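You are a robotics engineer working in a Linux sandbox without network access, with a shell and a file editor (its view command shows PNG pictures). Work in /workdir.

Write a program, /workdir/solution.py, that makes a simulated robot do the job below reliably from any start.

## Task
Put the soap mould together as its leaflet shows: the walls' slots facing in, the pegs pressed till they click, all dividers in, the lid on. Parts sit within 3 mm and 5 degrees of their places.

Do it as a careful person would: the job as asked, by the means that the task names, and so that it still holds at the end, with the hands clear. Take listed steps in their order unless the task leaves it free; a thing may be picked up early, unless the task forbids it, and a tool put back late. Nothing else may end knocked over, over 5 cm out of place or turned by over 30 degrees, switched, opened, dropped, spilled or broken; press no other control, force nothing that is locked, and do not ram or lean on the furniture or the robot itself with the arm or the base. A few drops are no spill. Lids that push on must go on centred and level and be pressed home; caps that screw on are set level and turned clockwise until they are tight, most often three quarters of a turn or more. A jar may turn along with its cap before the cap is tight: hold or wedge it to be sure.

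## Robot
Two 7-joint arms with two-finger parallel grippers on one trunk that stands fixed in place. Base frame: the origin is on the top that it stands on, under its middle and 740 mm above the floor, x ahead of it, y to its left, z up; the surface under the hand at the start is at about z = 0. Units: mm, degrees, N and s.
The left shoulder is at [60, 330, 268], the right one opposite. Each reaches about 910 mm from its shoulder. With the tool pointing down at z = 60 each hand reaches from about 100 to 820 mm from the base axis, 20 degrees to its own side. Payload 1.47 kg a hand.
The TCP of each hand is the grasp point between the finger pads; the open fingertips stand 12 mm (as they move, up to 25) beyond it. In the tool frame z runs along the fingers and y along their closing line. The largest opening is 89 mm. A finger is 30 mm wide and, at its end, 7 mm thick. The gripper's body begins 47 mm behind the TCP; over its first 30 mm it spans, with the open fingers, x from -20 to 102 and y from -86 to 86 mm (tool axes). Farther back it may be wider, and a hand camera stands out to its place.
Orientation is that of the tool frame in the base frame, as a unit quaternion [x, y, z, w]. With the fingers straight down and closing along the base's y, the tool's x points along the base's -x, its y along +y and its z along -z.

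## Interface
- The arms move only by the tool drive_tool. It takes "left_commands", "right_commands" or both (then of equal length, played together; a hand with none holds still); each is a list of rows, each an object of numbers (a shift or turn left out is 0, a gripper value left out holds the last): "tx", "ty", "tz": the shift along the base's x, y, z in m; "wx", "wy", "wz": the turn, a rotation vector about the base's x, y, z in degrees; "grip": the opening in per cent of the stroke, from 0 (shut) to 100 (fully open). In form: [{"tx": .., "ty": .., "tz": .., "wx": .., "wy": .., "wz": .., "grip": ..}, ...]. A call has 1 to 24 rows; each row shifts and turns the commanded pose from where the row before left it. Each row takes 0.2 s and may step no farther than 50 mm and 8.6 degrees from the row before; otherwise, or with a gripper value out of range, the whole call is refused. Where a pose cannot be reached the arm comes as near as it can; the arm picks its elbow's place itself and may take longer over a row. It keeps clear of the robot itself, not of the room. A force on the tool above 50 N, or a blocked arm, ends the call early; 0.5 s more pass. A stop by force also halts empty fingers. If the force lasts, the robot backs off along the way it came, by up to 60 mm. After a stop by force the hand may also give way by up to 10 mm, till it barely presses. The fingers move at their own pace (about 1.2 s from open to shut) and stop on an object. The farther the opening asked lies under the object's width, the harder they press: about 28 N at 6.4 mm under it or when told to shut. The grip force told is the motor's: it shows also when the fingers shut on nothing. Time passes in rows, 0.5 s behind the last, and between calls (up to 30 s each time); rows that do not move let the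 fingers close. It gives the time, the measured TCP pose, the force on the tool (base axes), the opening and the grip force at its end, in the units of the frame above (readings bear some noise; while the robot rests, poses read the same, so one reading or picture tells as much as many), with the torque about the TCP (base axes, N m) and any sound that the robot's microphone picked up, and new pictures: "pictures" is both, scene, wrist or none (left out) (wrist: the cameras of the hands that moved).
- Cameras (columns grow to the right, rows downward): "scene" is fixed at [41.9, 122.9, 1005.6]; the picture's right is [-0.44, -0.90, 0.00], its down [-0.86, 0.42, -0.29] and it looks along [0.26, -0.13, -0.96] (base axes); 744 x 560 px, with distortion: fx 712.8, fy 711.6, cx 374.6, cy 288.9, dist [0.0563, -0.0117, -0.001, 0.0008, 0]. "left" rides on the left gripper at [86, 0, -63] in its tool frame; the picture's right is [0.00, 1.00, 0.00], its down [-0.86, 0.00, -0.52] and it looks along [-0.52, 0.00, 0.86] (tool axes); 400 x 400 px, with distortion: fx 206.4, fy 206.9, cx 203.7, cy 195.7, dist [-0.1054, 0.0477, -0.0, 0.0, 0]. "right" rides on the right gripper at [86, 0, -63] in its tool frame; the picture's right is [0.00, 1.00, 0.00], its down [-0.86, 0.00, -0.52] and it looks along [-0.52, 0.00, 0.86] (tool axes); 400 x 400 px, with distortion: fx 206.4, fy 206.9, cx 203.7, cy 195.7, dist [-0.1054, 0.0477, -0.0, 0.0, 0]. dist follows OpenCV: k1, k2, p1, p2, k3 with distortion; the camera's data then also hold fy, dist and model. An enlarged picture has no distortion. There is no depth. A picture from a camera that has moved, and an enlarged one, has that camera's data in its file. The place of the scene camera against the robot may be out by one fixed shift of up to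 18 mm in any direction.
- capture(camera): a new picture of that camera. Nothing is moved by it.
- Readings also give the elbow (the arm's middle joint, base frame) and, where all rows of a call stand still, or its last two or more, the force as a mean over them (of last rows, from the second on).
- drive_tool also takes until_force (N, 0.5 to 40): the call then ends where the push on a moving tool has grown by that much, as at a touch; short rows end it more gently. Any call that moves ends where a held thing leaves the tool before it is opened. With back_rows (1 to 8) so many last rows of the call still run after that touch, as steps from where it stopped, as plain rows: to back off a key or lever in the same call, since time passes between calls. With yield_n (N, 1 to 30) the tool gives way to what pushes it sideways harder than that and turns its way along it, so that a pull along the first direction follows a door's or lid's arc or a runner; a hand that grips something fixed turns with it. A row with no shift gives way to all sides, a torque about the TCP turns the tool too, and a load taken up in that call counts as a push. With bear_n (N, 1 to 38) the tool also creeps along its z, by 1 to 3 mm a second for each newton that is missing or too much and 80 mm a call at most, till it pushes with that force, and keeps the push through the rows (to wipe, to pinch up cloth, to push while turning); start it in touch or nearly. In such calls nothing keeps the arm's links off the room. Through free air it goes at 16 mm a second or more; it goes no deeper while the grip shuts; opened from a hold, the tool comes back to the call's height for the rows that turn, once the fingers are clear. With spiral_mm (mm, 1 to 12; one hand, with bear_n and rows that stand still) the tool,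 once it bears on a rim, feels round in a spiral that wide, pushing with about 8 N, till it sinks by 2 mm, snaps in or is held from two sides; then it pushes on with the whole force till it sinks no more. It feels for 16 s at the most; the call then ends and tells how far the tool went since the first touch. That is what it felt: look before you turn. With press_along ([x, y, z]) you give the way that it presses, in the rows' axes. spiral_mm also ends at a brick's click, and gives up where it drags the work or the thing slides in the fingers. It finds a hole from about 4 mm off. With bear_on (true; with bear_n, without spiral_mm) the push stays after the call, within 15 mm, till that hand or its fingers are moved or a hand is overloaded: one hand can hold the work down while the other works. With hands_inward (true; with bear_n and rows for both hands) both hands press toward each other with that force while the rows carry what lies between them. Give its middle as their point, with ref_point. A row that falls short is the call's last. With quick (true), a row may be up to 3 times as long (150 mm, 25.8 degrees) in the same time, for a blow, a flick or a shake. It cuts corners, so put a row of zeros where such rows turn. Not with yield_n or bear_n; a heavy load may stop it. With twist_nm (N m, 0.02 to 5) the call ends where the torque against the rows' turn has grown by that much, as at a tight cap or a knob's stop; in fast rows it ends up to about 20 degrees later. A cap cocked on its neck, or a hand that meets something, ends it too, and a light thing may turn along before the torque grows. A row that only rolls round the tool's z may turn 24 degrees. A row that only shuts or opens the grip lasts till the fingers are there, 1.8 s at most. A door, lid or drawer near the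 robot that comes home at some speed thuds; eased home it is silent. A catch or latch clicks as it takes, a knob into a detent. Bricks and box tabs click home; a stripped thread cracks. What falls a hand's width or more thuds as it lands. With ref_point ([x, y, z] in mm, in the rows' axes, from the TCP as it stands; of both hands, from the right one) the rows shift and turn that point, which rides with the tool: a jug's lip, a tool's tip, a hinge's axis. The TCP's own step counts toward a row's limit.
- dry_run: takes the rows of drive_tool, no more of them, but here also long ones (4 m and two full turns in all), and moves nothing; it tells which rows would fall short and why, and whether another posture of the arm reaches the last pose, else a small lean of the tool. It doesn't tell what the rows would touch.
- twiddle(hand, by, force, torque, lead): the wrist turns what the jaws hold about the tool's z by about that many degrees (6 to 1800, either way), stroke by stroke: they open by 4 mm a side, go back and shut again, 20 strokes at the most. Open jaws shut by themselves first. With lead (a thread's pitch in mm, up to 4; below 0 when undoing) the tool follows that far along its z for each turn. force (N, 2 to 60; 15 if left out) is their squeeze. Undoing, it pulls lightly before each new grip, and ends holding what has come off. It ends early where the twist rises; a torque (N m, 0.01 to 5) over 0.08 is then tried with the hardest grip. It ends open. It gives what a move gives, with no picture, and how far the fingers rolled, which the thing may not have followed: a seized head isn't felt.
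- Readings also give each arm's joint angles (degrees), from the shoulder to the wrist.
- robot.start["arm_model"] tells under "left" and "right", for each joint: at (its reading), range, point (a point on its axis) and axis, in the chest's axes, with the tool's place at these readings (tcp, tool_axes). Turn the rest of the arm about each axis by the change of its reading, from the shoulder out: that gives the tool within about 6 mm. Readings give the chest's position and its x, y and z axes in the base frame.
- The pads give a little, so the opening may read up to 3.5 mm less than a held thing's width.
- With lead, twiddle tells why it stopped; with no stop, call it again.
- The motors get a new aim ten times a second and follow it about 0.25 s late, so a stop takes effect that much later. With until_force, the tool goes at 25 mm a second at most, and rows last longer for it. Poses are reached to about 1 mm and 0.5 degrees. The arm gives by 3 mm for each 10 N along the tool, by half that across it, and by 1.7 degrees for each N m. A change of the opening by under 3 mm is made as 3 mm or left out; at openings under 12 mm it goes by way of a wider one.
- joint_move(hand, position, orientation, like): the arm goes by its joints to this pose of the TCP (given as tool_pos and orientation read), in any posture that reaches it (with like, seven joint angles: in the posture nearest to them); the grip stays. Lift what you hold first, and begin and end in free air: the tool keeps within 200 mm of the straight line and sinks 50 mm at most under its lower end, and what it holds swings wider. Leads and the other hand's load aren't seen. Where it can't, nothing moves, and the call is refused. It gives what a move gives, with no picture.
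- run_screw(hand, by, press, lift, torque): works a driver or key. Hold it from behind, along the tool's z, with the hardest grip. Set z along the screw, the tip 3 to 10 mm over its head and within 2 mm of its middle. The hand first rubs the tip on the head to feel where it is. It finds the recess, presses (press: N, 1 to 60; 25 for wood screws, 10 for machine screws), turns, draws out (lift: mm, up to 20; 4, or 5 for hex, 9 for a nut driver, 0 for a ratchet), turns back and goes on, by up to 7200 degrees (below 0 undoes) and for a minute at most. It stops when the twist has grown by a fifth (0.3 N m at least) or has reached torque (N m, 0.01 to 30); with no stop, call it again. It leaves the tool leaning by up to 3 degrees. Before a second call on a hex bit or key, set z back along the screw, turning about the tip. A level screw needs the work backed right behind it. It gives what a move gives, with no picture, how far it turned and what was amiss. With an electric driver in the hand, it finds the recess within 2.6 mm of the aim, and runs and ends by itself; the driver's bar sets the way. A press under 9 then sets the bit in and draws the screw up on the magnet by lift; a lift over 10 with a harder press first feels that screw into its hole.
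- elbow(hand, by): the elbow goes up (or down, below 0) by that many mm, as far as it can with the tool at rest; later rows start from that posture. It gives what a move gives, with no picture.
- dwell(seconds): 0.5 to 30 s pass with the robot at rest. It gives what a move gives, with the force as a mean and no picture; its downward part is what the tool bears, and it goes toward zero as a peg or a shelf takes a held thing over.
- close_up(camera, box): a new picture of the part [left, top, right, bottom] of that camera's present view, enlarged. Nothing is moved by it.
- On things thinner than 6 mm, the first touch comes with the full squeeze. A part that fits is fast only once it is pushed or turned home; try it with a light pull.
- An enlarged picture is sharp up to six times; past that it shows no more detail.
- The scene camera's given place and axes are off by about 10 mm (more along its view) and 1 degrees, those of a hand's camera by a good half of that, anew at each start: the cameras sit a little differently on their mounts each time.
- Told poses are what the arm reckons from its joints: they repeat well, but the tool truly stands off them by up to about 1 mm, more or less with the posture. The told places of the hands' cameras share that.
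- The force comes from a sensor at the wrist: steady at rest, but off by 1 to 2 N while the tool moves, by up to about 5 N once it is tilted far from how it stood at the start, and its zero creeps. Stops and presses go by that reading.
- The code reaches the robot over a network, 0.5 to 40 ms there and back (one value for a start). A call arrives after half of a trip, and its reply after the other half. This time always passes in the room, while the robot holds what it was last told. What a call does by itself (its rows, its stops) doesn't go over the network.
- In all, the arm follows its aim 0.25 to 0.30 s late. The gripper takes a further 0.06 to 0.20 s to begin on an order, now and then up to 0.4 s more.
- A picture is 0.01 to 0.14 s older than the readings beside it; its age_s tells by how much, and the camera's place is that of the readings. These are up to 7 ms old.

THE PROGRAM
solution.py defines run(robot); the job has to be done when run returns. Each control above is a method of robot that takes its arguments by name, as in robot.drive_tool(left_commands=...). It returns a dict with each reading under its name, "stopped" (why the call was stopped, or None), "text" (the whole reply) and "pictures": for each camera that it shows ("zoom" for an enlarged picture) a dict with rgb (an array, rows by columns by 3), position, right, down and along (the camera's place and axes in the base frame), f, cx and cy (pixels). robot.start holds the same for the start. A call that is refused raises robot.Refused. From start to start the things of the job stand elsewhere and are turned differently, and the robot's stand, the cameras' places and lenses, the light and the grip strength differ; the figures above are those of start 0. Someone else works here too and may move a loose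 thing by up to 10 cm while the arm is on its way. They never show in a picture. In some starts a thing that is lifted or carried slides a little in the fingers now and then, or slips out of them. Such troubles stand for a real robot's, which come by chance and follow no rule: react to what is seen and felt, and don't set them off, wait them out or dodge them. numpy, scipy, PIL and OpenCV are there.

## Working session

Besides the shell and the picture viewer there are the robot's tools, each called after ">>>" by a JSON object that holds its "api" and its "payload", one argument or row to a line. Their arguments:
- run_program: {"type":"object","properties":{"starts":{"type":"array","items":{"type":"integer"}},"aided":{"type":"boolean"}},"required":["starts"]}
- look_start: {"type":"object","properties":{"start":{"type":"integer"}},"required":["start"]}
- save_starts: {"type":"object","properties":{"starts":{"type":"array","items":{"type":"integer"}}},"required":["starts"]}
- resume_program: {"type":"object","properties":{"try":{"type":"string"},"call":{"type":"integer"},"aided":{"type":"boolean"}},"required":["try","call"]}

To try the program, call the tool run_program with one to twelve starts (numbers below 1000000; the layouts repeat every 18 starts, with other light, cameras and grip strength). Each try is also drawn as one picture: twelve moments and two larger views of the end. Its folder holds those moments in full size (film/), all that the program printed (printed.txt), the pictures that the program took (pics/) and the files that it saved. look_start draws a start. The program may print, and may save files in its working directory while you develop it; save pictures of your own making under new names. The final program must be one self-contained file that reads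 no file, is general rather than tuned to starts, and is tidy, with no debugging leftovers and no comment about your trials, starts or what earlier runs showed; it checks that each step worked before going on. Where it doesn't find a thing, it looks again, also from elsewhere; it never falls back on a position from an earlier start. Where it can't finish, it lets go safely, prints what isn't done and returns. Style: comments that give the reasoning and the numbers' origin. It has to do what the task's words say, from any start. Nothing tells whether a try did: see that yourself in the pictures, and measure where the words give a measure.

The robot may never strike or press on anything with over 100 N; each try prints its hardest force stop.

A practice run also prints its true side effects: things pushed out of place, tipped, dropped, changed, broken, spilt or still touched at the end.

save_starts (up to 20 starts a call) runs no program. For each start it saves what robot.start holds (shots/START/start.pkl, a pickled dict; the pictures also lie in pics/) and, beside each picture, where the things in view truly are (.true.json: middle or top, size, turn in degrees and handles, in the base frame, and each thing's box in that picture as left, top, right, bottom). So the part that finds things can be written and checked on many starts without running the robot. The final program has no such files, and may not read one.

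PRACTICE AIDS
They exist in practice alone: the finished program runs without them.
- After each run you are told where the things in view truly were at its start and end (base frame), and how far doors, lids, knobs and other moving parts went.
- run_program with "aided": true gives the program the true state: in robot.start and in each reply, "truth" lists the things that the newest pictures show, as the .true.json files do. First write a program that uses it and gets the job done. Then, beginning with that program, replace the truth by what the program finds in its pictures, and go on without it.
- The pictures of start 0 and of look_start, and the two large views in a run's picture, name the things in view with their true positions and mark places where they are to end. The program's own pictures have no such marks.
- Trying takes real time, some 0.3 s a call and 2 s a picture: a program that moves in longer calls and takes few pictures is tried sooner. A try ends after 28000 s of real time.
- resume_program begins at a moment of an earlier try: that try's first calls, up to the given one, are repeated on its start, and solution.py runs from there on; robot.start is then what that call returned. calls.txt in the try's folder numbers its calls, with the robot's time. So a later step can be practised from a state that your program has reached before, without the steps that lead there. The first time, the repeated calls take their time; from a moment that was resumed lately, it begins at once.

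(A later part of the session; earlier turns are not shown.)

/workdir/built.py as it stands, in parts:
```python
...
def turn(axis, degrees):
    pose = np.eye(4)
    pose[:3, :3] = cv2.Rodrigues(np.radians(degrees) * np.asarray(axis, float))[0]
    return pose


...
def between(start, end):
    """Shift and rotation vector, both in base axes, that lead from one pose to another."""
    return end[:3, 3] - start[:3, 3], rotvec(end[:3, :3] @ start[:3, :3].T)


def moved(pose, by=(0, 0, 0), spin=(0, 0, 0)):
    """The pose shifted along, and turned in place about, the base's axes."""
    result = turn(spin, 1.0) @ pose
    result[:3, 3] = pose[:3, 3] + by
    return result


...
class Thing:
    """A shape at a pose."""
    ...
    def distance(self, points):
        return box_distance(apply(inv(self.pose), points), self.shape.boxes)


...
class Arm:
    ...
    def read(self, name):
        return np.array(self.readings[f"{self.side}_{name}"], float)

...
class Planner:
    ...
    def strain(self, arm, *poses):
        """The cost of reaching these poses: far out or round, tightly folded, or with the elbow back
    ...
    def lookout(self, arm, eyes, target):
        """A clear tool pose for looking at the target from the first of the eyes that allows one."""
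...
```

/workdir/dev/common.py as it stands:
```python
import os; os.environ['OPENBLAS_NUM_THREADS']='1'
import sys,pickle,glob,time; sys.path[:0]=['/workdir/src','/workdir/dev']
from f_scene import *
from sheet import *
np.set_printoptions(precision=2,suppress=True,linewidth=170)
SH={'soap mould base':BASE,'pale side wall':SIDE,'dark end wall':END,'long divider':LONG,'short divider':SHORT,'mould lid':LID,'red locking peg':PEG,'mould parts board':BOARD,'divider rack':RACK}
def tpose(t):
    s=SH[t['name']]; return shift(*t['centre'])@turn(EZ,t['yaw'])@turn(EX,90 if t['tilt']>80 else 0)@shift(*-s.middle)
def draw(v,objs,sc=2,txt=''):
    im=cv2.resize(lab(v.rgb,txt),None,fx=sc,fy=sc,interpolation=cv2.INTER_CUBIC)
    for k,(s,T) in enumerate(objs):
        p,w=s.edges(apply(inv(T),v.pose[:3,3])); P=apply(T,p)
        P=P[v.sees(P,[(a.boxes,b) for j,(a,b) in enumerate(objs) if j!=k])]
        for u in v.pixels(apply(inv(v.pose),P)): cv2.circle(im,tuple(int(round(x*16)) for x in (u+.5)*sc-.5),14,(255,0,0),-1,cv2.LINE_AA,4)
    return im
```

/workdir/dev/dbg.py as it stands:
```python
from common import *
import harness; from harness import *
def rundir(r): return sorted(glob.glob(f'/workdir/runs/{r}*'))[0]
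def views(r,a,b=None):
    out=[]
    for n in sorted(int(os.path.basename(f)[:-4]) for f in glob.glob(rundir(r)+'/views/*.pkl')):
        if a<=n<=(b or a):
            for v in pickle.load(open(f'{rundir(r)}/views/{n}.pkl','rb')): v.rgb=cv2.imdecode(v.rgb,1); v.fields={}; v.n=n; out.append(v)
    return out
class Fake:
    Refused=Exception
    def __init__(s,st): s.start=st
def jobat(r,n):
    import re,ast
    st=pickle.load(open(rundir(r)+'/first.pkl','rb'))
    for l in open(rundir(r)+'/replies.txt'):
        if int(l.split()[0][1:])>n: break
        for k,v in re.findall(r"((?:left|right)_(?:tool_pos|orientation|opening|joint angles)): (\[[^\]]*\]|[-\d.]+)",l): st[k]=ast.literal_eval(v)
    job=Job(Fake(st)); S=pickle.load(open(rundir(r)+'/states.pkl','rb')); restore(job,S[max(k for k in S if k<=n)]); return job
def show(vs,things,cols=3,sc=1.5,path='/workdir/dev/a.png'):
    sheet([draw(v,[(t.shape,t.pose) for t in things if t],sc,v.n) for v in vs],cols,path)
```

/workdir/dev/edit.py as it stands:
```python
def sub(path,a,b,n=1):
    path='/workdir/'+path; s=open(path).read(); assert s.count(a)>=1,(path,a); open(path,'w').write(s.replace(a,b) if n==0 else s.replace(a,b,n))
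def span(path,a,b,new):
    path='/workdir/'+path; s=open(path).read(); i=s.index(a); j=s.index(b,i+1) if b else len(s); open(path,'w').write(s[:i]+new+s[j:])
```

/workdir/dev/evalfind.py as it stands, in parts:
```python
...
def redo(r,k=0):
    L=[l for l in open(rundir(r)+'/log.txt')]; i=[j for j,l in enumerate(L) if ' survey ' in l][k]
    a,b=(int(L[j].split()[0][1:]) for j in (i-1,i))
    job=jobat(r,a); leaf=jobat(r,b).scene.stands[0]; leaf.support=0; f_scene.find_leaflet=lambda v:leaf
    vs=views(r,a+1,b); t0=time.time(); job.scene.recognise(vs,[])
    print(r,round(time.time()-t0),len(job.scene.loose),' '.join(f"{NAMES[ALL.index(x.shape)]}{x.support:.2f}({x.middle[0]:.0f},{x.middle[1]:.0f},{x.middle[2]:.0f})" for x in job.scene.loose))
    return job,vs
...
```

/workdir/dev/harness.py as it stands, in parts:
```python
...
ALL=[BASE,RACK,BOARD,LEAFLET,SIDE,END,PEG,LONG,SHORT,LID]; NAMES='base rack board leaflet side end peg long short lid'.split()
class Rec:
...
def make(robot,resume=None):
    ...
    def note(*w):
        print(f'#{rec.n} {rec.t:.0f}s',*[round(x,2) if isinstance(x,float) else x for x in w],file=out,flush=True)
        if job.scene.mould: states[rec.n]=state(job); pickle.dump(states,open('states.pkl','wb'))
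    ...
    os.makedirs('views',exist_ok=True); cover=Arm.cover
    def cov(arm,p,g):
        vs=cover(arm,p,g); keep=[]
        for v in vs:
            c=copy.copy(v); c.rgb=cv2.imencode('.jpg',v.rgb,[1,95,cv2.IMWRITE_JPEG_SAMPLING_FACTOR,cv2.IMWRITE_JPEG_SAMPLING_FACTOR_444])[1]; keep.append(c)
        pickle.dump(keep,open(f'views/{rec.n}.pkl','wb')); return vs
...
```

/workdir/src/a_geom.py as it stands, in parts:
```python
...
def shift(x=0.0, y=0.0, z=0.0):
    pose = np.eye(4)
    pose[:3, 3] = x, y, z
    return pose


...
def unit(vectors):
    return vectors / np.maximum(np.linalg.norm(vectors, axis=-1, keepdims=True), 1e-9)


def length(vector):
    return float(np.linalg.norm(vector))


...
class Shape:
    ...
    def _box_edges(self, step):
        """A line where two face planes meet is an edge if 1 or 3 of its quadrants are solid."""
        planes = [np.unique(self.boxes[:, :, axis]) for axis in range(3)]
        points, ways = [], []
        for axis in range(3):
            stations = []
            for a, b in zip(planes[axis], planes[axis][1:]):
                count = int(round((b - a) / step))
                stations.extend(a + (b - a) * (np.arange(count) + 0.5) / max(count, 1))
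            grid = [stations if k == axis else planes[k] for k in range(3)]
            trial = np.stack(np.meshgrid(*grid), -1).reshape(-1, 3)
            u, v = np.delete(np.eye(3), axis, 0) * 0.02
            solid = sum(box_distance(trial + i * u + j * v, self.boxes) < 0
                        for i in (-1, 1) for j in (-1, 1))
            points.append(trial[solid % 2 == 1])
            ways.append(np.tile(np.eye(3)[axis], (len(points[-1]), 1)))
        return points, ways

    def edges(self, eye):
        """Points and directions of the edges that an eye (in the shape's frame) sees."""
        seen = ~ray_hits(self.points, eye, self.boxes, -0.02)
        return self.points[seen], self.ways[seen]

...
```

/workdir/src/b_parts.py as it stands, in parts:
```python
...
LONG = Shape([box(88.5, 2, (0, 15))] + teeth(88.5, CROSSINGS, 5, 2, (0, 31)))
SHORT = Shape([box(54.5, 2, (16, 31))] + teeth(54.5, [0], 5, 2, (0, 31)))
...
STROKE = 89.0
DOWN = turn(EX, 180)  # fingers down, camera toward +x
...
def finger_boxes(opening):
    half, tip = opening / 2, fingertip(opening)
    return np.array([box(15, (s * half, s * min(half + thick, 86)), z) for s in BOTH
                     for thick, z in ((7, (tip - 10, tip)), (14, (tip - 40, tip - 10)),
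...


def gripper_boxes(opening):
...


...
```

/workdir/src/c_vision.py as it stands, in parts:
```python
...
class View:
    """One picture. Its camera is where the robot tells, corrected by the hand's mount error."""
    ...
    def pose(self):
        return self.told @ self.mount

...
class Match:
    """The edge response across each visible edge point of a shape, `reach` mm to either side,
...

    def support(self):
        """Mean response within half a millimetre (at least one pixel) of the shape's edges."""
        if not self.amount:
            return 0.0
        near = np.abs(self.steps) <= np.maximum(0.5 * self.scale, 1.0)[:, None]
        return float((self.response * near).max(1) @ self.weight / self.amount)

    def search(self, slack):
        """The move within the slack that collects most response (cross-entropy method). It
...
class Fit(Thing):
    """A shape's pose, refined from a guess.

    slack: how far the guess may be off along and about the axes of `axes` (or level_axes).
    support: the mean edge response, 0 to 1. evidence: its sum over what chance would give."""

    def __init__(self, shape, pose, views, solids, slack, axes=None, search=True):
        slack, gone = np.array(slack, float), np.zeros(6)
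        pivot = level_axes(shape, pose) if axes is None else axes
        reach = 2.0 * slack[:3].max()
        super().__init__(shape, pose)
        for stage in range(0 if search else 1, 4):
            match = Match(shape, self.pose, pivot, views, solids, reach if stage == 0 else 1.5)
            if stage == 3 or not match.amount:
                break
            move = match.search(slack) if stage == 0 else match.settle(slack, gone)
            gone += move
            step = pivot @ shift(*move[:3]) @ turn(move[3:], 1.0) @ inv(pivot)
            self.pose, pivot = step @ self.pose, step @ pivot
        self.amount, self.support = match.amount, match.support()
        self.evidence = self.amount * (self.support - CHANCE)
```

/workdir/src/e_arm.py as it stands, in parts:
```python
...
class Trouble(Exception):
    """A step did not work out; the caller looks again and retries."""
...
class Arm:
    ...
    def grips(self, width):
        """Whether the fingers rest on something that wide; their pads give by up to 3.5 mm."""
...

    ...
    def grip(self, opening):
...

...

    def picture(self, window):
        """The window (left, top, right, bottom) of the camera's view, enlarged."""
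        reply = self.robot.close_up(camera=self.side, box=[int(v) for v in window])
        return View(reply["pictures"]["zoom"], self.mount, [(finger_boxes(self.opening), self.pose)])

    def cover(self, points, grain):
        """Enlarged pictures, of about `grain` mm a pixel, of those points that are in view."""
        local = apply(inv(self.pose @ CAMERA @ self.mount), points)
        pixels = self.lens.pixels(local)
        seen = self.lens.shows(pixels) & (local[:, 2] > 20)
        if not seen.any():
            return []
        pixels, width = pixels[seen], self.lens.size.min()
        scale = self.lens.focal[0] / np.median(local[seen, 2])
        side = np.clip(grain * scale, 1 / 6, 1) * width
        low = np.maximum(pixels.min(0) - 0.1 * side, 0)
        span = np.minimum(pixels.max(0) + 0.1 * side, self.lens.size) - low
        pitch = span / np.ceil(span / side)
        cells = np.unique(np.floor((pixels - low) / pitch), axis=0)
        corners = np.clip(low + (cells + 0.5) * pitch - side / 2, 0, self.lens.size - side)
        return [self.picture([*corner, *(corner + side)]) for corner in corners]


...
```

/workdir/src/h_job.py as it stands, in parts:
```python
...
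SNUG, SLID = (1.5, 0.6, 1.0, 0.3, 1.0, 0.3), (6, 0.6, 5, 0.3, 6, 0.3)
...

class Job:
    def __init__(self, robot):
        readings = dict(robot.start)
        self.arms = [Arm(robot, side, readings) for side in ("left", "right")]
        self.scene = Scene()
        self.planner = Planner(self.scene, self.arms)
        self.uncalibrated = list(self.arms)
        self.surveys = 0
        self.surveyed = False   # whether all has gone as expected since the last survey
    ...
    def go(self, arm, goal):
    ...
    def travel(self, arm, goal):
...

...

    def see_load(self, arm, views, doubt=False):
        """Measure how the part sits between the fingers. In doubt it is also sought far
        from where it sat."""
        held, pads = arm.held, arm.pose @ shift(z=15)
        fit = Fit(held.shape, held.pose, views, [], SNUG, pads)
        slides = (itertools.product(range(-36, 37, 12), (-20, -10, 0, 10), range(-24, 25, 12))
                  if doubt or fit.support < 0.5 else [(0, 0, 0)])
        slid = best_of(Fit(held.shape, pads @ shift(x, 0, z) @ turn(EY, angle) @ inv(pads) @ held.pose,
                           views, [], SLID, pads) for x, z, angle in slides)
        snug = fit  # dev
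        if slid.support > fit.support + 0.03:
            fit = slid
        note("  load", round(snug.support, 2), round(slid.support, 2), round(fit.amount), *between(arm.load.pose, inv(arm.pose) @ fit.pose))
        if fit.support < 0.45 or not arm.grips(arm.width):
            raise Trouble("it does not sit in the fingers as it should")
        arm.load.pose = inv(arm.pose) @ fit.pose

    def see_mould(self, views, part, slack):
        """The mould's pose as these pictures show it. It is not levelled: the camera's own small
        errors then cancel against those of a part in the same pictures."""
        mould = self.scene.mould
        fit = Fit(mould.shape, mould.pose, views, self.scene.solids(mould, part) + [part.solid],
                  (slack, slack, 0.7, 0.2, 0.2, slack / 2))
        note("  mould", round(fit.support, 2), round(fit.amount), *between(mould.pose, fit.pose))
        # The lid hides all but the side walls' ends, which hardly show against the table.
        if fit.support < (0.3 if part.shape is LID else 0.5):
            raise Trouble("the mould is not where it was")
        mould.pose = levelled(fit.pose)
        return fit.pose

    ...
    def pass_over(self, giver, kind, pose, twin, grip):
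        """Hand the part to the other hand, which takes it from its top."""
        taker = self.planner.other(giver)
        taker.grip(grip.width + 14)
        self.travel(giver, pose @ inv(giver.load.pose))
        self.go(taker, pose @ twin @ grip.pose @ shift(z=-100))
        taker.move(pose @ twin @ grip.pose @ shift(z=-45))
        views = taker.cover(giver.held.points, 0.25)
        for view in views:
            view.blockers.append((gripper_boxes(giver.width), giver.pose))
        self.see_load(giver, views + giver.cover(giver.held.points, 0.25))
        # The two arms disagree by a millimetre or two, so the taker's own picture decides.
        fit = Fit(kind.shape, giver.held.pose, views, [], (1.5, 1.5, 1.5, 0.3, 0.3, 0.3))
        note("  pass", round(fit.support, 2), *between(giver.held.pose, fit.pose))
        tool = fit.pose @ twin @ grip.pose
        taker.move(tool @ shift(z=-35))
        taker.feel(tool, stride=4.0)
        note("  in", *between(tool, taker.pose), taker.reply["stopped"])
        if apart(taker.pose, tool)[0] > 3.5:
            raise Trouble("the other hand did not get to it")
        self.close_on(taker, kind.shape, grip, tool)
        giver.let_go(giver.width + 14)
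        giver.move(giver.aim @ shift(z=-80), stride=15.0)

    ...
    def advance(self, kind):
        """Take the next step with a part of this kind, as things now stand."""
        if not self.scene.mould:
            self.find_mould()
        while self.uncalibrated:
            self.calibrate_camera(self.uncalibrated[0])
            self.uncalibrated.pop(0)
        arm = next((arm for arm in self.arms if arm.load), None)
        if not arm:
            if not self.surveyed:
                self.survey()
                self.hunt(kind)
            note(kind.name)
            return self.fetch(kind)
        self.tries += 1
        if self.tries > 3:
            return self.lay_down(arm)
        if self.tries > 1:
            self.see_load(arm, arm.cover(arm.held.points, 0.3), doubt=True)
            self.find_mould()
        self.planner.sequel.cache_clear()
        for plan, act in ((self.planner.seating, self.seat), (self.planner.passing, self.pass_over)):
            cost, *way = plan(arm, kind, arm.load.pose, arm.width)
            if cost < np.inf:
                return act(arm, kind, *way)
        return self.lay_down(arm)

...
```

View /workdir/dev/a.png

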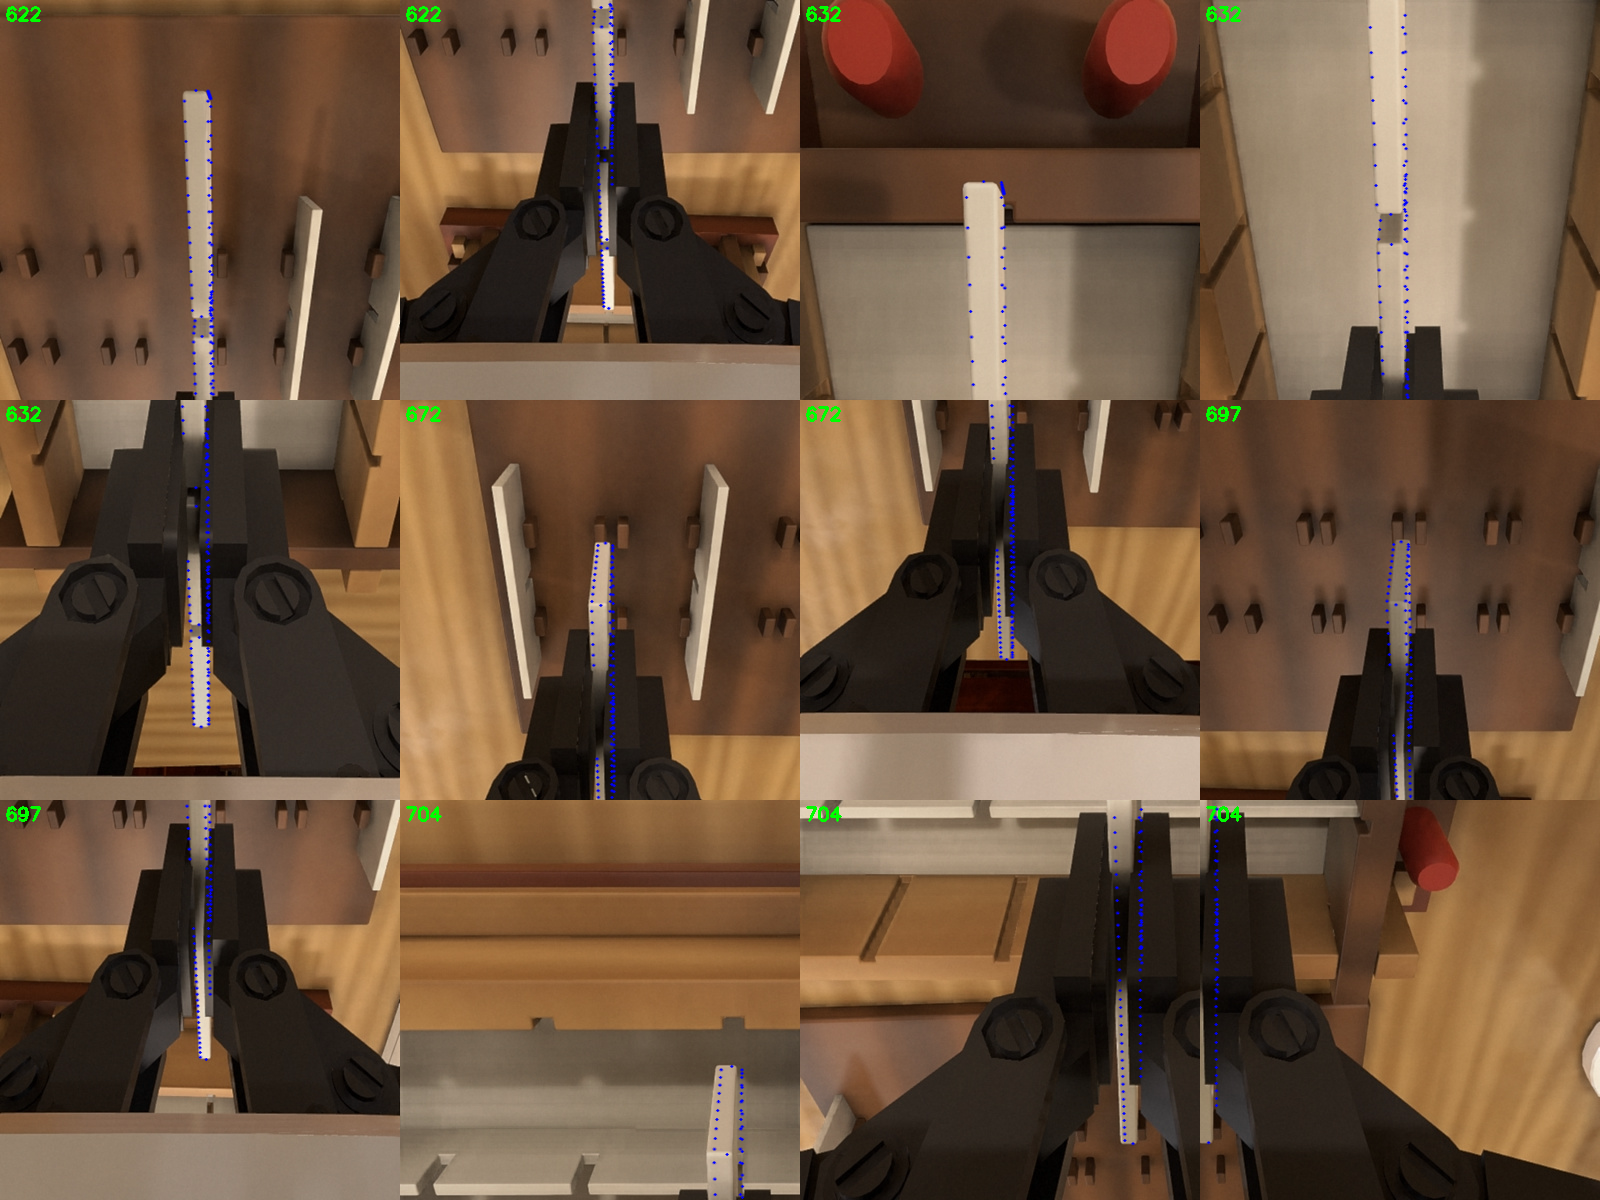

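```bash
cd /workdir && python - <<'EOF'
import sys; sys.path.insert(0,'/workdir/dev')
from edit import *
sub('src/a_geom.py','count = int(round((b - a) / step))','count = max(int(round((b - a) / step)), 2 * (b - a > step))')
sub('src/c_vision.py','''    def support(self):
        """Mean response within half a millimetre (at least one pixel) of the shape's edges."""
        if not self.amount:
            return 0.0
        near = np.abs(self.steps) <= np.maximum(0.5 * self.scale, 1.0)[:, None]
        return float((self.response * near).max(1) @ self.weight / self.amount)
''','''    def supports(self):
        """Mean response within half a millimetre (at least one pixel) of the shape's edges: of
        all of them, and of those that move when the shape slides in the pivot's x-z plane."""
        if not self.amount:
            return 0.0, 0.0
        near = np.abs(self.steps) <= np.maximum(0.5 * self.scale, 1.0)[:, None]
        crossing = np.abs(unit(self.slopes[:, :3])[:, 1]) < 0.7
        return [float((self.response * near).max(1) @ weight / max(weight.sum(), 1e-6))
                for weight in (self.weight, self.weight * crossing)]
''')
sub('src/c_vision.py','self.amount, self.support = match.amount, match.support()','self.amount, (self.support, self.cross_support) = match.amount, match.supports()')
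EOF
cd dev; cat > t23.py <<'EOF'
from dbg import *
import re,collections
res=collections.defaultdict(list)
for d in sorted(glob.glob('/workdir/runs/01[568]_start*'))[int(sys.argv[1])::2]:
    r=os.path.basename(d); L=open(d+'/log.txt').read().split('\n')
    for i,l in enumerate(L):
        if '  load' in l:
            v=[float(x) for x in re.findall(r'-?\d+\.\d*',l[l.index('['):])]
            n=int(l.split()[0][1:]); big=length(v[:3])>2 or length(v[3:])>1.5
            if '  mould' in L[i+1]:
                job=jobat(r,n); a=[a for a in job.arms if a.load][0]; h=a.held
                f=Fit(h.shape,h.pose,views(r,n),[],SNUG,a.pose@shift(z=15),search=False)
                res[NAMES[ALL.index(h.shape)]].append((round(f.cross_support,2),round(f.support,2),r[1:3]+'_'+r[9:],n))
            if big: print(r,[x for x in L[:i] if re.search(r's [a-z ]+$',x)][-1].split('s ',1)[1],l[:100])
pickle.dump(res,open(f'/tmp/res{sys.argv[1]}.pkl','wb'))
EOF
(python t23.py 0 > /tmp/a.txt & python t23.py 1 > /tmp/b.txt; wait); cat /tmp/a.txt /tmp/b.txt | sed 's/  */ /g' | grep -v "018_start1 short"; python - <<'EOF'
import pickle,numpy as np
A,B=[pickle.load(open(f'/tmp/res{i}.pkl','rb')) for i in (0,1)]
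for k in A:
    v=sorted(A[k]+B[k]); print(k,len(v),np.percentile([x[0] for x in v],[5,10,25,50,90]),np.percentile([x[1] for x in v],[0,5,50]),v[:7])
EOF
```

```text
015_start0 peg #354 330s load 0.78 0.82 56 [-2.06 -0.25 2.2 ] [-0.02 0.89 0. ]
015_start0 peg #407 396s load 0.47 0.56 52 [-8.61 -0.86 9.55] [ 0.08 -4.29 0.1 ]
015_start0 peg #413 405s load 0.41 0.8 87 [ 7.19 0.26 -8.41] [0.04 4.73 0.19]
015_start0 peg #426 421s load 0.85 0.85 83 [-1.47 -0.54 1.92] [ 0.21 -0.14 0. ]
015_start4 long divider #640 595s load 0.8 0.86 87 [0.04 0.05 2.49] [0.01 0.01 0.04]
015_start4 TROUBLE the mould is not to be seen #917 804s load 0.39 0.67 232 [-1.94 0.73 4.32] [ 0.06 -0.46 0.07]
016_start10 peg #374 382s load 0.84 0.84 141 [-1.3 0.25 2. ] [ 0.01 -0.69 0.02]
016_start17 end wall #328 345s load 0.64 0.66 307 [0.38 0.44 2.14] [-0.19 -0.44 -0.17]
016_start17 peg #514 573s load 0.81 0.82 82 [-2.44 0.41 -0.31] [-0.08 -0.03 0. ]
016_start17 peg #604 675s load 0.82 0.8 76 [-1.64 0.84 1.51] [-0.21 -0.83 0. ]
018_start1 TROUBLE the mould is not where it was #733 666s load 0.7 0.78 138 [-11.53 0.12 10.6 ] [-0.12 10.48 -0.09]
018_start12 lid #876 811s load 0.73 0.73 234 [-0. -0.15 2.37] [ 0.26 -0.29 -0.1 ]
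018_start6 side wall #442 565s load 0.65 0.65 433 [ 1.9 0.14 -1.35] [-0.26 0.31 -0.08]
018_start6 end wall #582 703s load 0.76 0.75 208 [ 0.26 -0.37 3.55] [ 0.21 -0.3 0.1 ]
018_start6 peg #728 814s load 0.81 0.81 85 [-0.7 -0.42 -1.92] [0.09 0.74 0. ]
018_start8 side wall #93 114s load 0.77 0.86 135 [ 0.21 -0.97 3.26] [0.06 0.01 0.04]
018_start8 peg #355 341s load 0.82 0.83 82 [ 0.35 -0.23 0.31] [-0.24 1.8 -0. ]
018_start8 peg #425 405s load 0.83 0.84 78 [-1.48 -0.45 1.4 ] [-0.11 -0.57 0. ]
018_start8 lid #836 756s load 0.57 0.57 237 [ 0.04 -0.07 3.63] [-0.05 -0.17 -0.1 ]
015_start5 peg #445 461s load 0.77 0.76 79 [-1.91 -0.44 0.83] [ 0.05 -0.69 -0. ]
016_start16 peg #340 291s load 0.73 0.73 102 [-2.11 0.06 0.31] [-0. -0.2 -0.02]
016_start16 peg #353 304s load 0.86 0.86 84 [-1.51 -0.5 1.92] [ 0.25 -0.72 0. ]
016_start16 peg #438 411s load 0.84 0.83 79 [-0.62 0.78 1.94] [-0.03 -0.58 -0. ]
016_start16 peg #566 560s load 0.73 0.73 97 [-2.01 0.38 0.85] [-0.01 0.09 -0.11]
016_start16 peg #579 573s load 0.85 0.84 84 [-1.3 -0.89 2.1 ] [ 0.35 -0.7 0. ]
016_start16 short divider #689 650s load 0.75 0.82 91 [-0.98 -0.49 4.33] [-0.06 0.47 0.3 ]
016_start8 side wall #150 142s load 0.7 0.79 162 [-0.41 -0.16 5.09] [ 0.02 0.05 -0.02]
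016_start8 peg #271 242s load 0.67 0.76 55 [-4.38 -0.06 2.05] [ 0.04 -2.5 0. ]
016_start8 peg #401 377s load 0.66 0.59 101 [ 1.3 0.13 -1.77] [ 0. -0.19 0.05]
018_start10 side wall #86 113s load 0.82 0.82 134 [-0.16 0.4 2.8 ] [ 0.11 -0.23 0.08]
018_start10 short divider #741 716s load 0.78 0.78 131 [-0.53 -0.67 3.45] [-0.2 -3.14 -0.06]
018_start10 short divider #798 755s load 0.76 0.8 84 [0.2 0.54 2.59] [-0.18 0.51 0.04]
018_start10 lid #855 792s load 0.41 0.66 236 [-0.25 -0.18 6.39] [0.1 0.2 0.11]
018_start13 peg #424 410s load 0.81 0.8 85 [-1.25 -0.44 1.82] [ 0.13 -0.58 0. ]
018_start13 peg #489 470s load 0.79 0.79 82 [-0.83 0.13 1.84] [ 0.06 -0.06 0. ]
018_start13 short divider #709 648s load 0.72 0.77 101 [-1.99 -0.27 7.08] [ 0.12 3.19 -0.1 ]
018_start13 TROUBLE there was no seat under it #749 674s load 0.7 0.74 106 [-7.78 0.14 7.28] [-0.02 -5.71 -0.12]
018_start13 TROUBLE there was no seat under it #767 692s load 0.75 0.79 96 [ 3.98 -0.47 -3.78] [-0.02 4.3 0.18]
018_start13 short divider #869 794s load 0.6 0.74 103 [3.16 0.16 9.02] [-0.19 7.86 0.16]
018_start13 TROUBLE it does not go in #917 868s load 0.68 0.72 101 [-5.48 -0.53 -6.69] [ 0.08 -8.39 -0.09]
018_start7 peg #407 381s load 0.84 0.84 84 [-1.43 -0.22 1.42] [-0.26 -0.24 0. ]
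side 74 [0.6665 0.67   0.72   0.77   0.84  ] [0.65   0.6965 0.78  ] [(0.58, 0.74, '16_11', 98), (0.62, 0.77, '16_11', 139), (0.64, 0.68, '15_4', 98), (0.66, 0.7, '15_5', 174), (0.67, 0.65, '15_5', 229), (0.67, 0.72, '18_1', 91), (0.67, 0.73, '16_17', 98)]
end 70 [0.5545 0.57   0.63   0.71   0.811 ] [0.65   0.6845 0.77  ] [(0.52, 0.69, '18_8', 319), (0.53, 0.68, '16_8', 242), (0.54, 0.71, '18_15', 251), (0.55, 0.7, '18_15', 241), (0.56, 0.68, '15_0', 215), (0.56, 0.75, '18_12', 333), (0.57, 0.73, '18_13', 322)]
peg 130 [0.6845 0.759  0.83   0.86   0.89  ] [0.62 0.73 0.81] [(0.59, 0.67, '18_6', 854), (0.62, 0.67, '18_13', 557), (0.62, 0.75, '18_10', 596), (0.63, 0.62, '18_2', 400), (0.63, 0.71, '18_12', 541), (0.67, 0.73, '18_8', 582), (0.68, 0.72, '18_12', 622)]
long 30 [0.509  0.547  0.5925 0.695  0.781 ] [0.58  0.609 0.815] [(0.46, 0.79, '18_13', 625), (0.5, 0.64, '18_10', 650), (0.52, 0.79, '16_17', 675), (0.55, 0.81, '16_17', 665), (0.56, 0.7, '15_5', 661), (0.59, 0.62, '18_8', 633), (0.59, 0.7, '15_5', 671)]
short 102 [0.44   0.533  0.6175 0.79   0.92  ] [0.57 0.66 0.81] [(0.16, 0.69, '18_1', 704), (0.24, 0.66, '18_1', 730), (0.31, 0.59, '18_1', 711), (0.36, 0.72, '18_13', 869), (0.42, 0.68, '18_13', 876), (0.44, 0.6, '18_13', 893), (0.44, 0.76, '18_10', 748)]
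lid 27 [0.583 0.59  0.635 0.69  0.764] [0.52  0.526 0.66 ] [(0.57, 0.54, '15_0', 786), (0.58, 0.52, '16_16', 855), (0.59, 0.55, '18_8', 846), (0.59, 0.65, '18_7', 735), (0.6, 0.57, '15_0', 776), (0.62, 0.65, '18_6', 1192), (0.62, 0.66, '18_10', 855)]
```

```bash
cd /workdir && python - <<'EOF'
import sys; sys.path.insert(0,'/workdir/dev')
from edit import *
span('src/h_job.py','    def see_load(self','    def see_mould(','''    def see_load(self, arm, views, side_views=()):
        """Measure how the part sits between the fingers: as it did, sunk by its weight, or slid and
        turned. Of a divider seen edge-on, as by its own hand, only the first two can be told."""
        held, pads, views = arm.held, arm.pose @ shift(z=15), [*views, *side_views]
        down = unit(pads[2, 1] * pads[:3, 1] - EZ)
        fit, *others = (Fit(held.shape, moved(held.pose, sag * down), views, [], SNUG, pads)
                        for sag in (0, 2.5, 5, 7.5, 10))
        snug = fit  # dev
        if side_views or arm.width > 5:
            slides = (itertools.product(range(-36, 37, 12), (-20, -10, 0, 10), range(-24, 25, 12))
                      if max(map(firmness, [fit, *others])) < 0.55 else [(0, 0, 0)])
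            others += [Fit(held.shape, pads @ shift(x, 0, z) @ turn(EY, angle) @ inv(pads) @ held.pose,
                           views, [], SLID, pads) for x, z, angle in slides]
        other = max((other for other in others if other.amount >= fit.amount / 2), key=firmness, default=fit)
        if firmness(other) > firmness(fit) + 0.03:
            fit = other
        note("  load", *np.round([snug.support, snug.cross_support, fit.support, fit.cross_support], 2), round(fit.amount), *between(arm.load.pose, inv(arm.pose) @ fit.pose))
        if firmness(fit) < 0.45 or not arm.grips(arm.width):
            raise Trouble("it does not sit in the fingers as it should")
        arm.load.pose = inv(arm.pose) @ fit.pose

    def show_load(self, arm):
        """Hold the part out with its face toward the other hand's camera, and measure it."""
        watcher, views = self.planner.other(arm), []
        poses = (shift(300, 140 * arm.sign, 200) @ turn(EZ, yaw) @ DOWN for yaw in (0, 180))
        self.travel(arm, min(poses, key=lambda pose: self.planner.strain(arm, pose)))
        held = arm.held
        eyes = [held.middle + (x, 240 * watcher.sign, 170) for x in (0, 90, -60)]
        if (pose := self.planner.lookout(watcher, eyes, held.middle)) is not None:
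            watcher.grip(STROKE)
            self.go(watcher, pose)
            views = watcher.cover(held.points, 0.35, arm)
        self.see_load(arm, arm.cover(held.points, 0.3), views)

''')
sub('src/h_job.py','''class Job:''','''def firmness(fit):
    """A held part's support, with a say for the few edges that would show that it has slid."""
    return 0.7 * fit.support + 0.3 * fit.cross_support


class Job:''')
sub('src/h_job.py','self.see_load(arm, arm.cover(arm.held.points, 0.3), doubt=True)','self.show_load(arm)')
sub('src/h_job.py','''        views = taker.cover(giver.held.points, 0.25)
        for view in views:
            view.blockers.append((gripper_boxes(giver.width), giver.pose))
        self.see_load(giver, views + giver.cover(giver.held.points, 0.25))
''','''        views = taker.cover(giver.held.points, 0.25, giver)
        self.see_load(giver, giver.cover(giver.held.points, 0.25), views)
''')
sub('src/e_arm.py','''    def picture(self, window):''','''    def picture(self, window, *hands):''')
sub('src/e_arm.py','''        return View(reply["pictures"]["zoom"], self.mount, [(finger_boxes(self.opening), self.pose)])''','''        blockers = [(gripper_boxes(hand.opening), hand.pose) for hand in hands]
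        return View(reply["pictures"]["zoom"], self.mount, [(finger_boxes(self.opening), self.pose), *blockers])''')
sub('src/e_arm.py','''    def cover(self, points, grain):
        """Enlarged pictures, of about `grain` mm a pixel, of those points that are in view."""''','''    def cover(self, points, grain, *hands):
        """Enlarged pictures, of about `grain` mm a pixel, of those points that are in view.
        `hands` are other arms that show in them."""''')
sub('src/e_arm.py','self.picture([*corner, *(corner + side)])','self.picture([*corner, *(corner + side)], *hands)')
sub('src/c_vision.py','''    support: the mean edge response, 0 to 1. evidence''','''    support and cross_support: see Match.supports. evidence''')
sub('dev/harness.py','''    def cov(arm,p,g):
        vs=cover(arm,p,g)''','''    def cov(arm,p,g,*h):
        vs=cover(arm,p,g,*h)''')
EOF
cd dev; cat > t24.py <<'EOF'
from dbg import *
import re,builtins
for d in sorted(glob.glob('/workdir/runs/01[568]_start*'))[int(sys.argv[1])::2]:
    r=os.path.basename(d); L=open(d+'/log.txt').read().split('\n'); load=None
    for i,l in enumerate(L):
        if not l.startswith('#'): continue
        n=int(l.split()[0][1:])
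        if '  pick' in l: side=int('right' in l)
        if '  grip' in l:
            load=None
            if l.split()[4]=='4':
                job=jobat(r,n); a=job.arms[side]; t=min(job.scene.loose,key=lambda t:t.distance([a.pose[:3,3]-15*EZ])[0])
                if t.shape not in (LONG,SHORT): continue
                P=inv(a.pose)@t.pose; P[:3,:3]=np.round(P[:3,:3]); P[1,3]=0; load=Thing(t.shape,P); P0=P.copy(); out=[]
        if '  load' in l and load:
            job=jobat(r,n); a=job.arms[side]; a.load=load; a.width=4; got=[]
            builtins.note=lambda *w:got.append(w)
            try: job.see_load(a,views(r,n))
            except Trouble: out.append('TROUBLE')
            by,sp=between(P0,load.pose); g=got[0]
            out.append(f"{g[3]:.2f}/{g[4]:.2f} x{by[0]:.1f} z{by[2]:.1f} p{sp[1]:.1f}".replace('0.','.')); last=(by,sp,g)
        if ('check' in l or 'TROUBLE' in l or 'laid' in l) and load:
            if out and (abs(last[0][0])>1.0 or abs(last[0][2])>1.8 or abs(last[1][1])>1 or last[2][4]<.55 or 'TROUBLE' in out or r=='018_start1'): print(r,n,NAMES[ALL.index(load.shape)],' | '.join(out))
            load=None
EOF
(python t24.py 0 > /tmp/a.txt & python t24.py 1 > /tmp/b.txt; wait); cat /tmp/a.txt /tmp/b.txt
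```

```text
015_start0 645 short .85/.89 x-.6 z-.1 p-.5 | .85/.92 x-1.2 z.3 p-.6 | .87/.92 x-1.3 z.6 p-.8
015_start4 565 long TROUBLE | .68/.35 x.0 z.0 p.0
015_start4 661 long .87/.77 x-.2 z-.0 p.1 | .85/.75 x-.1 z2.5 p.1 | .82/.75 x-.7 z2.9 p-.0
016_start17 686 long .83/.74 x.4 z-.0 p.1 | .81/.53 x.2 z.5 p.3 | .78/.52 x.4 z.2 p.2
018_start1 653 long .85/.75 x-.1 z-.6 p.0 | .60/.69 x.8 z-.1 p.1 | .58/.68 x.6 z-.1 p.1
018_start1 676 short .49/.89 x-.1 z-.2 p-.3
018_start1 730 short .56/.84 x.5 z-.0 p-.1 | .47/.93 x.2 z-.0 p-.2 | .52/.74 x.6 z-.1 p.0 | .47/.92 x.6 z.2 p-.1
018_start1 898 short .47/.81 x-.4 z-.5 p-.2
018_start1 920 short .46/.86 x.2 z-.4 p-.4
018_start12 835 short .84/.81 x-.2 z.4 p-.1 | .88/.92 x-1.6 z.3 p-.5 | .90/.92 x-1.9 z.4 p-.7
018_start6 1019 short .77/.78 x-1.2 z-.1 p-.3 | .84/.81 x-1.7 z.4 p-.4 | .84/.89 x-1.6 z.7 p-.5
015_start5 738 short .87/.63 x.4 z-.5 p.1 | .82/.73 x.2 z.4 p.2 | .76/.67 x.6 z-.0 p.1 | .78/.48 x.9 z-.4 p.2
015_start5 829 short .87/.62 x.2 z-.5 p.2 | .67/.72 x.1 z-.4 p.1 | .70/.53 x-.3 z-.3 p-.2
016_start16 712 short .82/.61 x.1 z.3 p.9 | .81/.81 x-.2 z3.0 p2.2 | .82/.77 x-.3 z2.7 p2.4
018_start10 763 short .92/.79 x.3 z-.9 p.4 | .74/.64 x1.9 z-1.3 p.4 | .75/.67 x1.1 z-.6 p-.6
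018_start13 636 long .86/.70 x-.2 z.1 p-.3 | .71/.59 x-.1 z.1 p-.3 | .78/.50 x-.3 z-.0 p-.3
018_start7 602 short .89/.93 x-.4 z.1 p-.2 | .87/.86 x-1.4 z1.4 p-.6 | .91/.92 x-1.4 z1.0 p-.5
```

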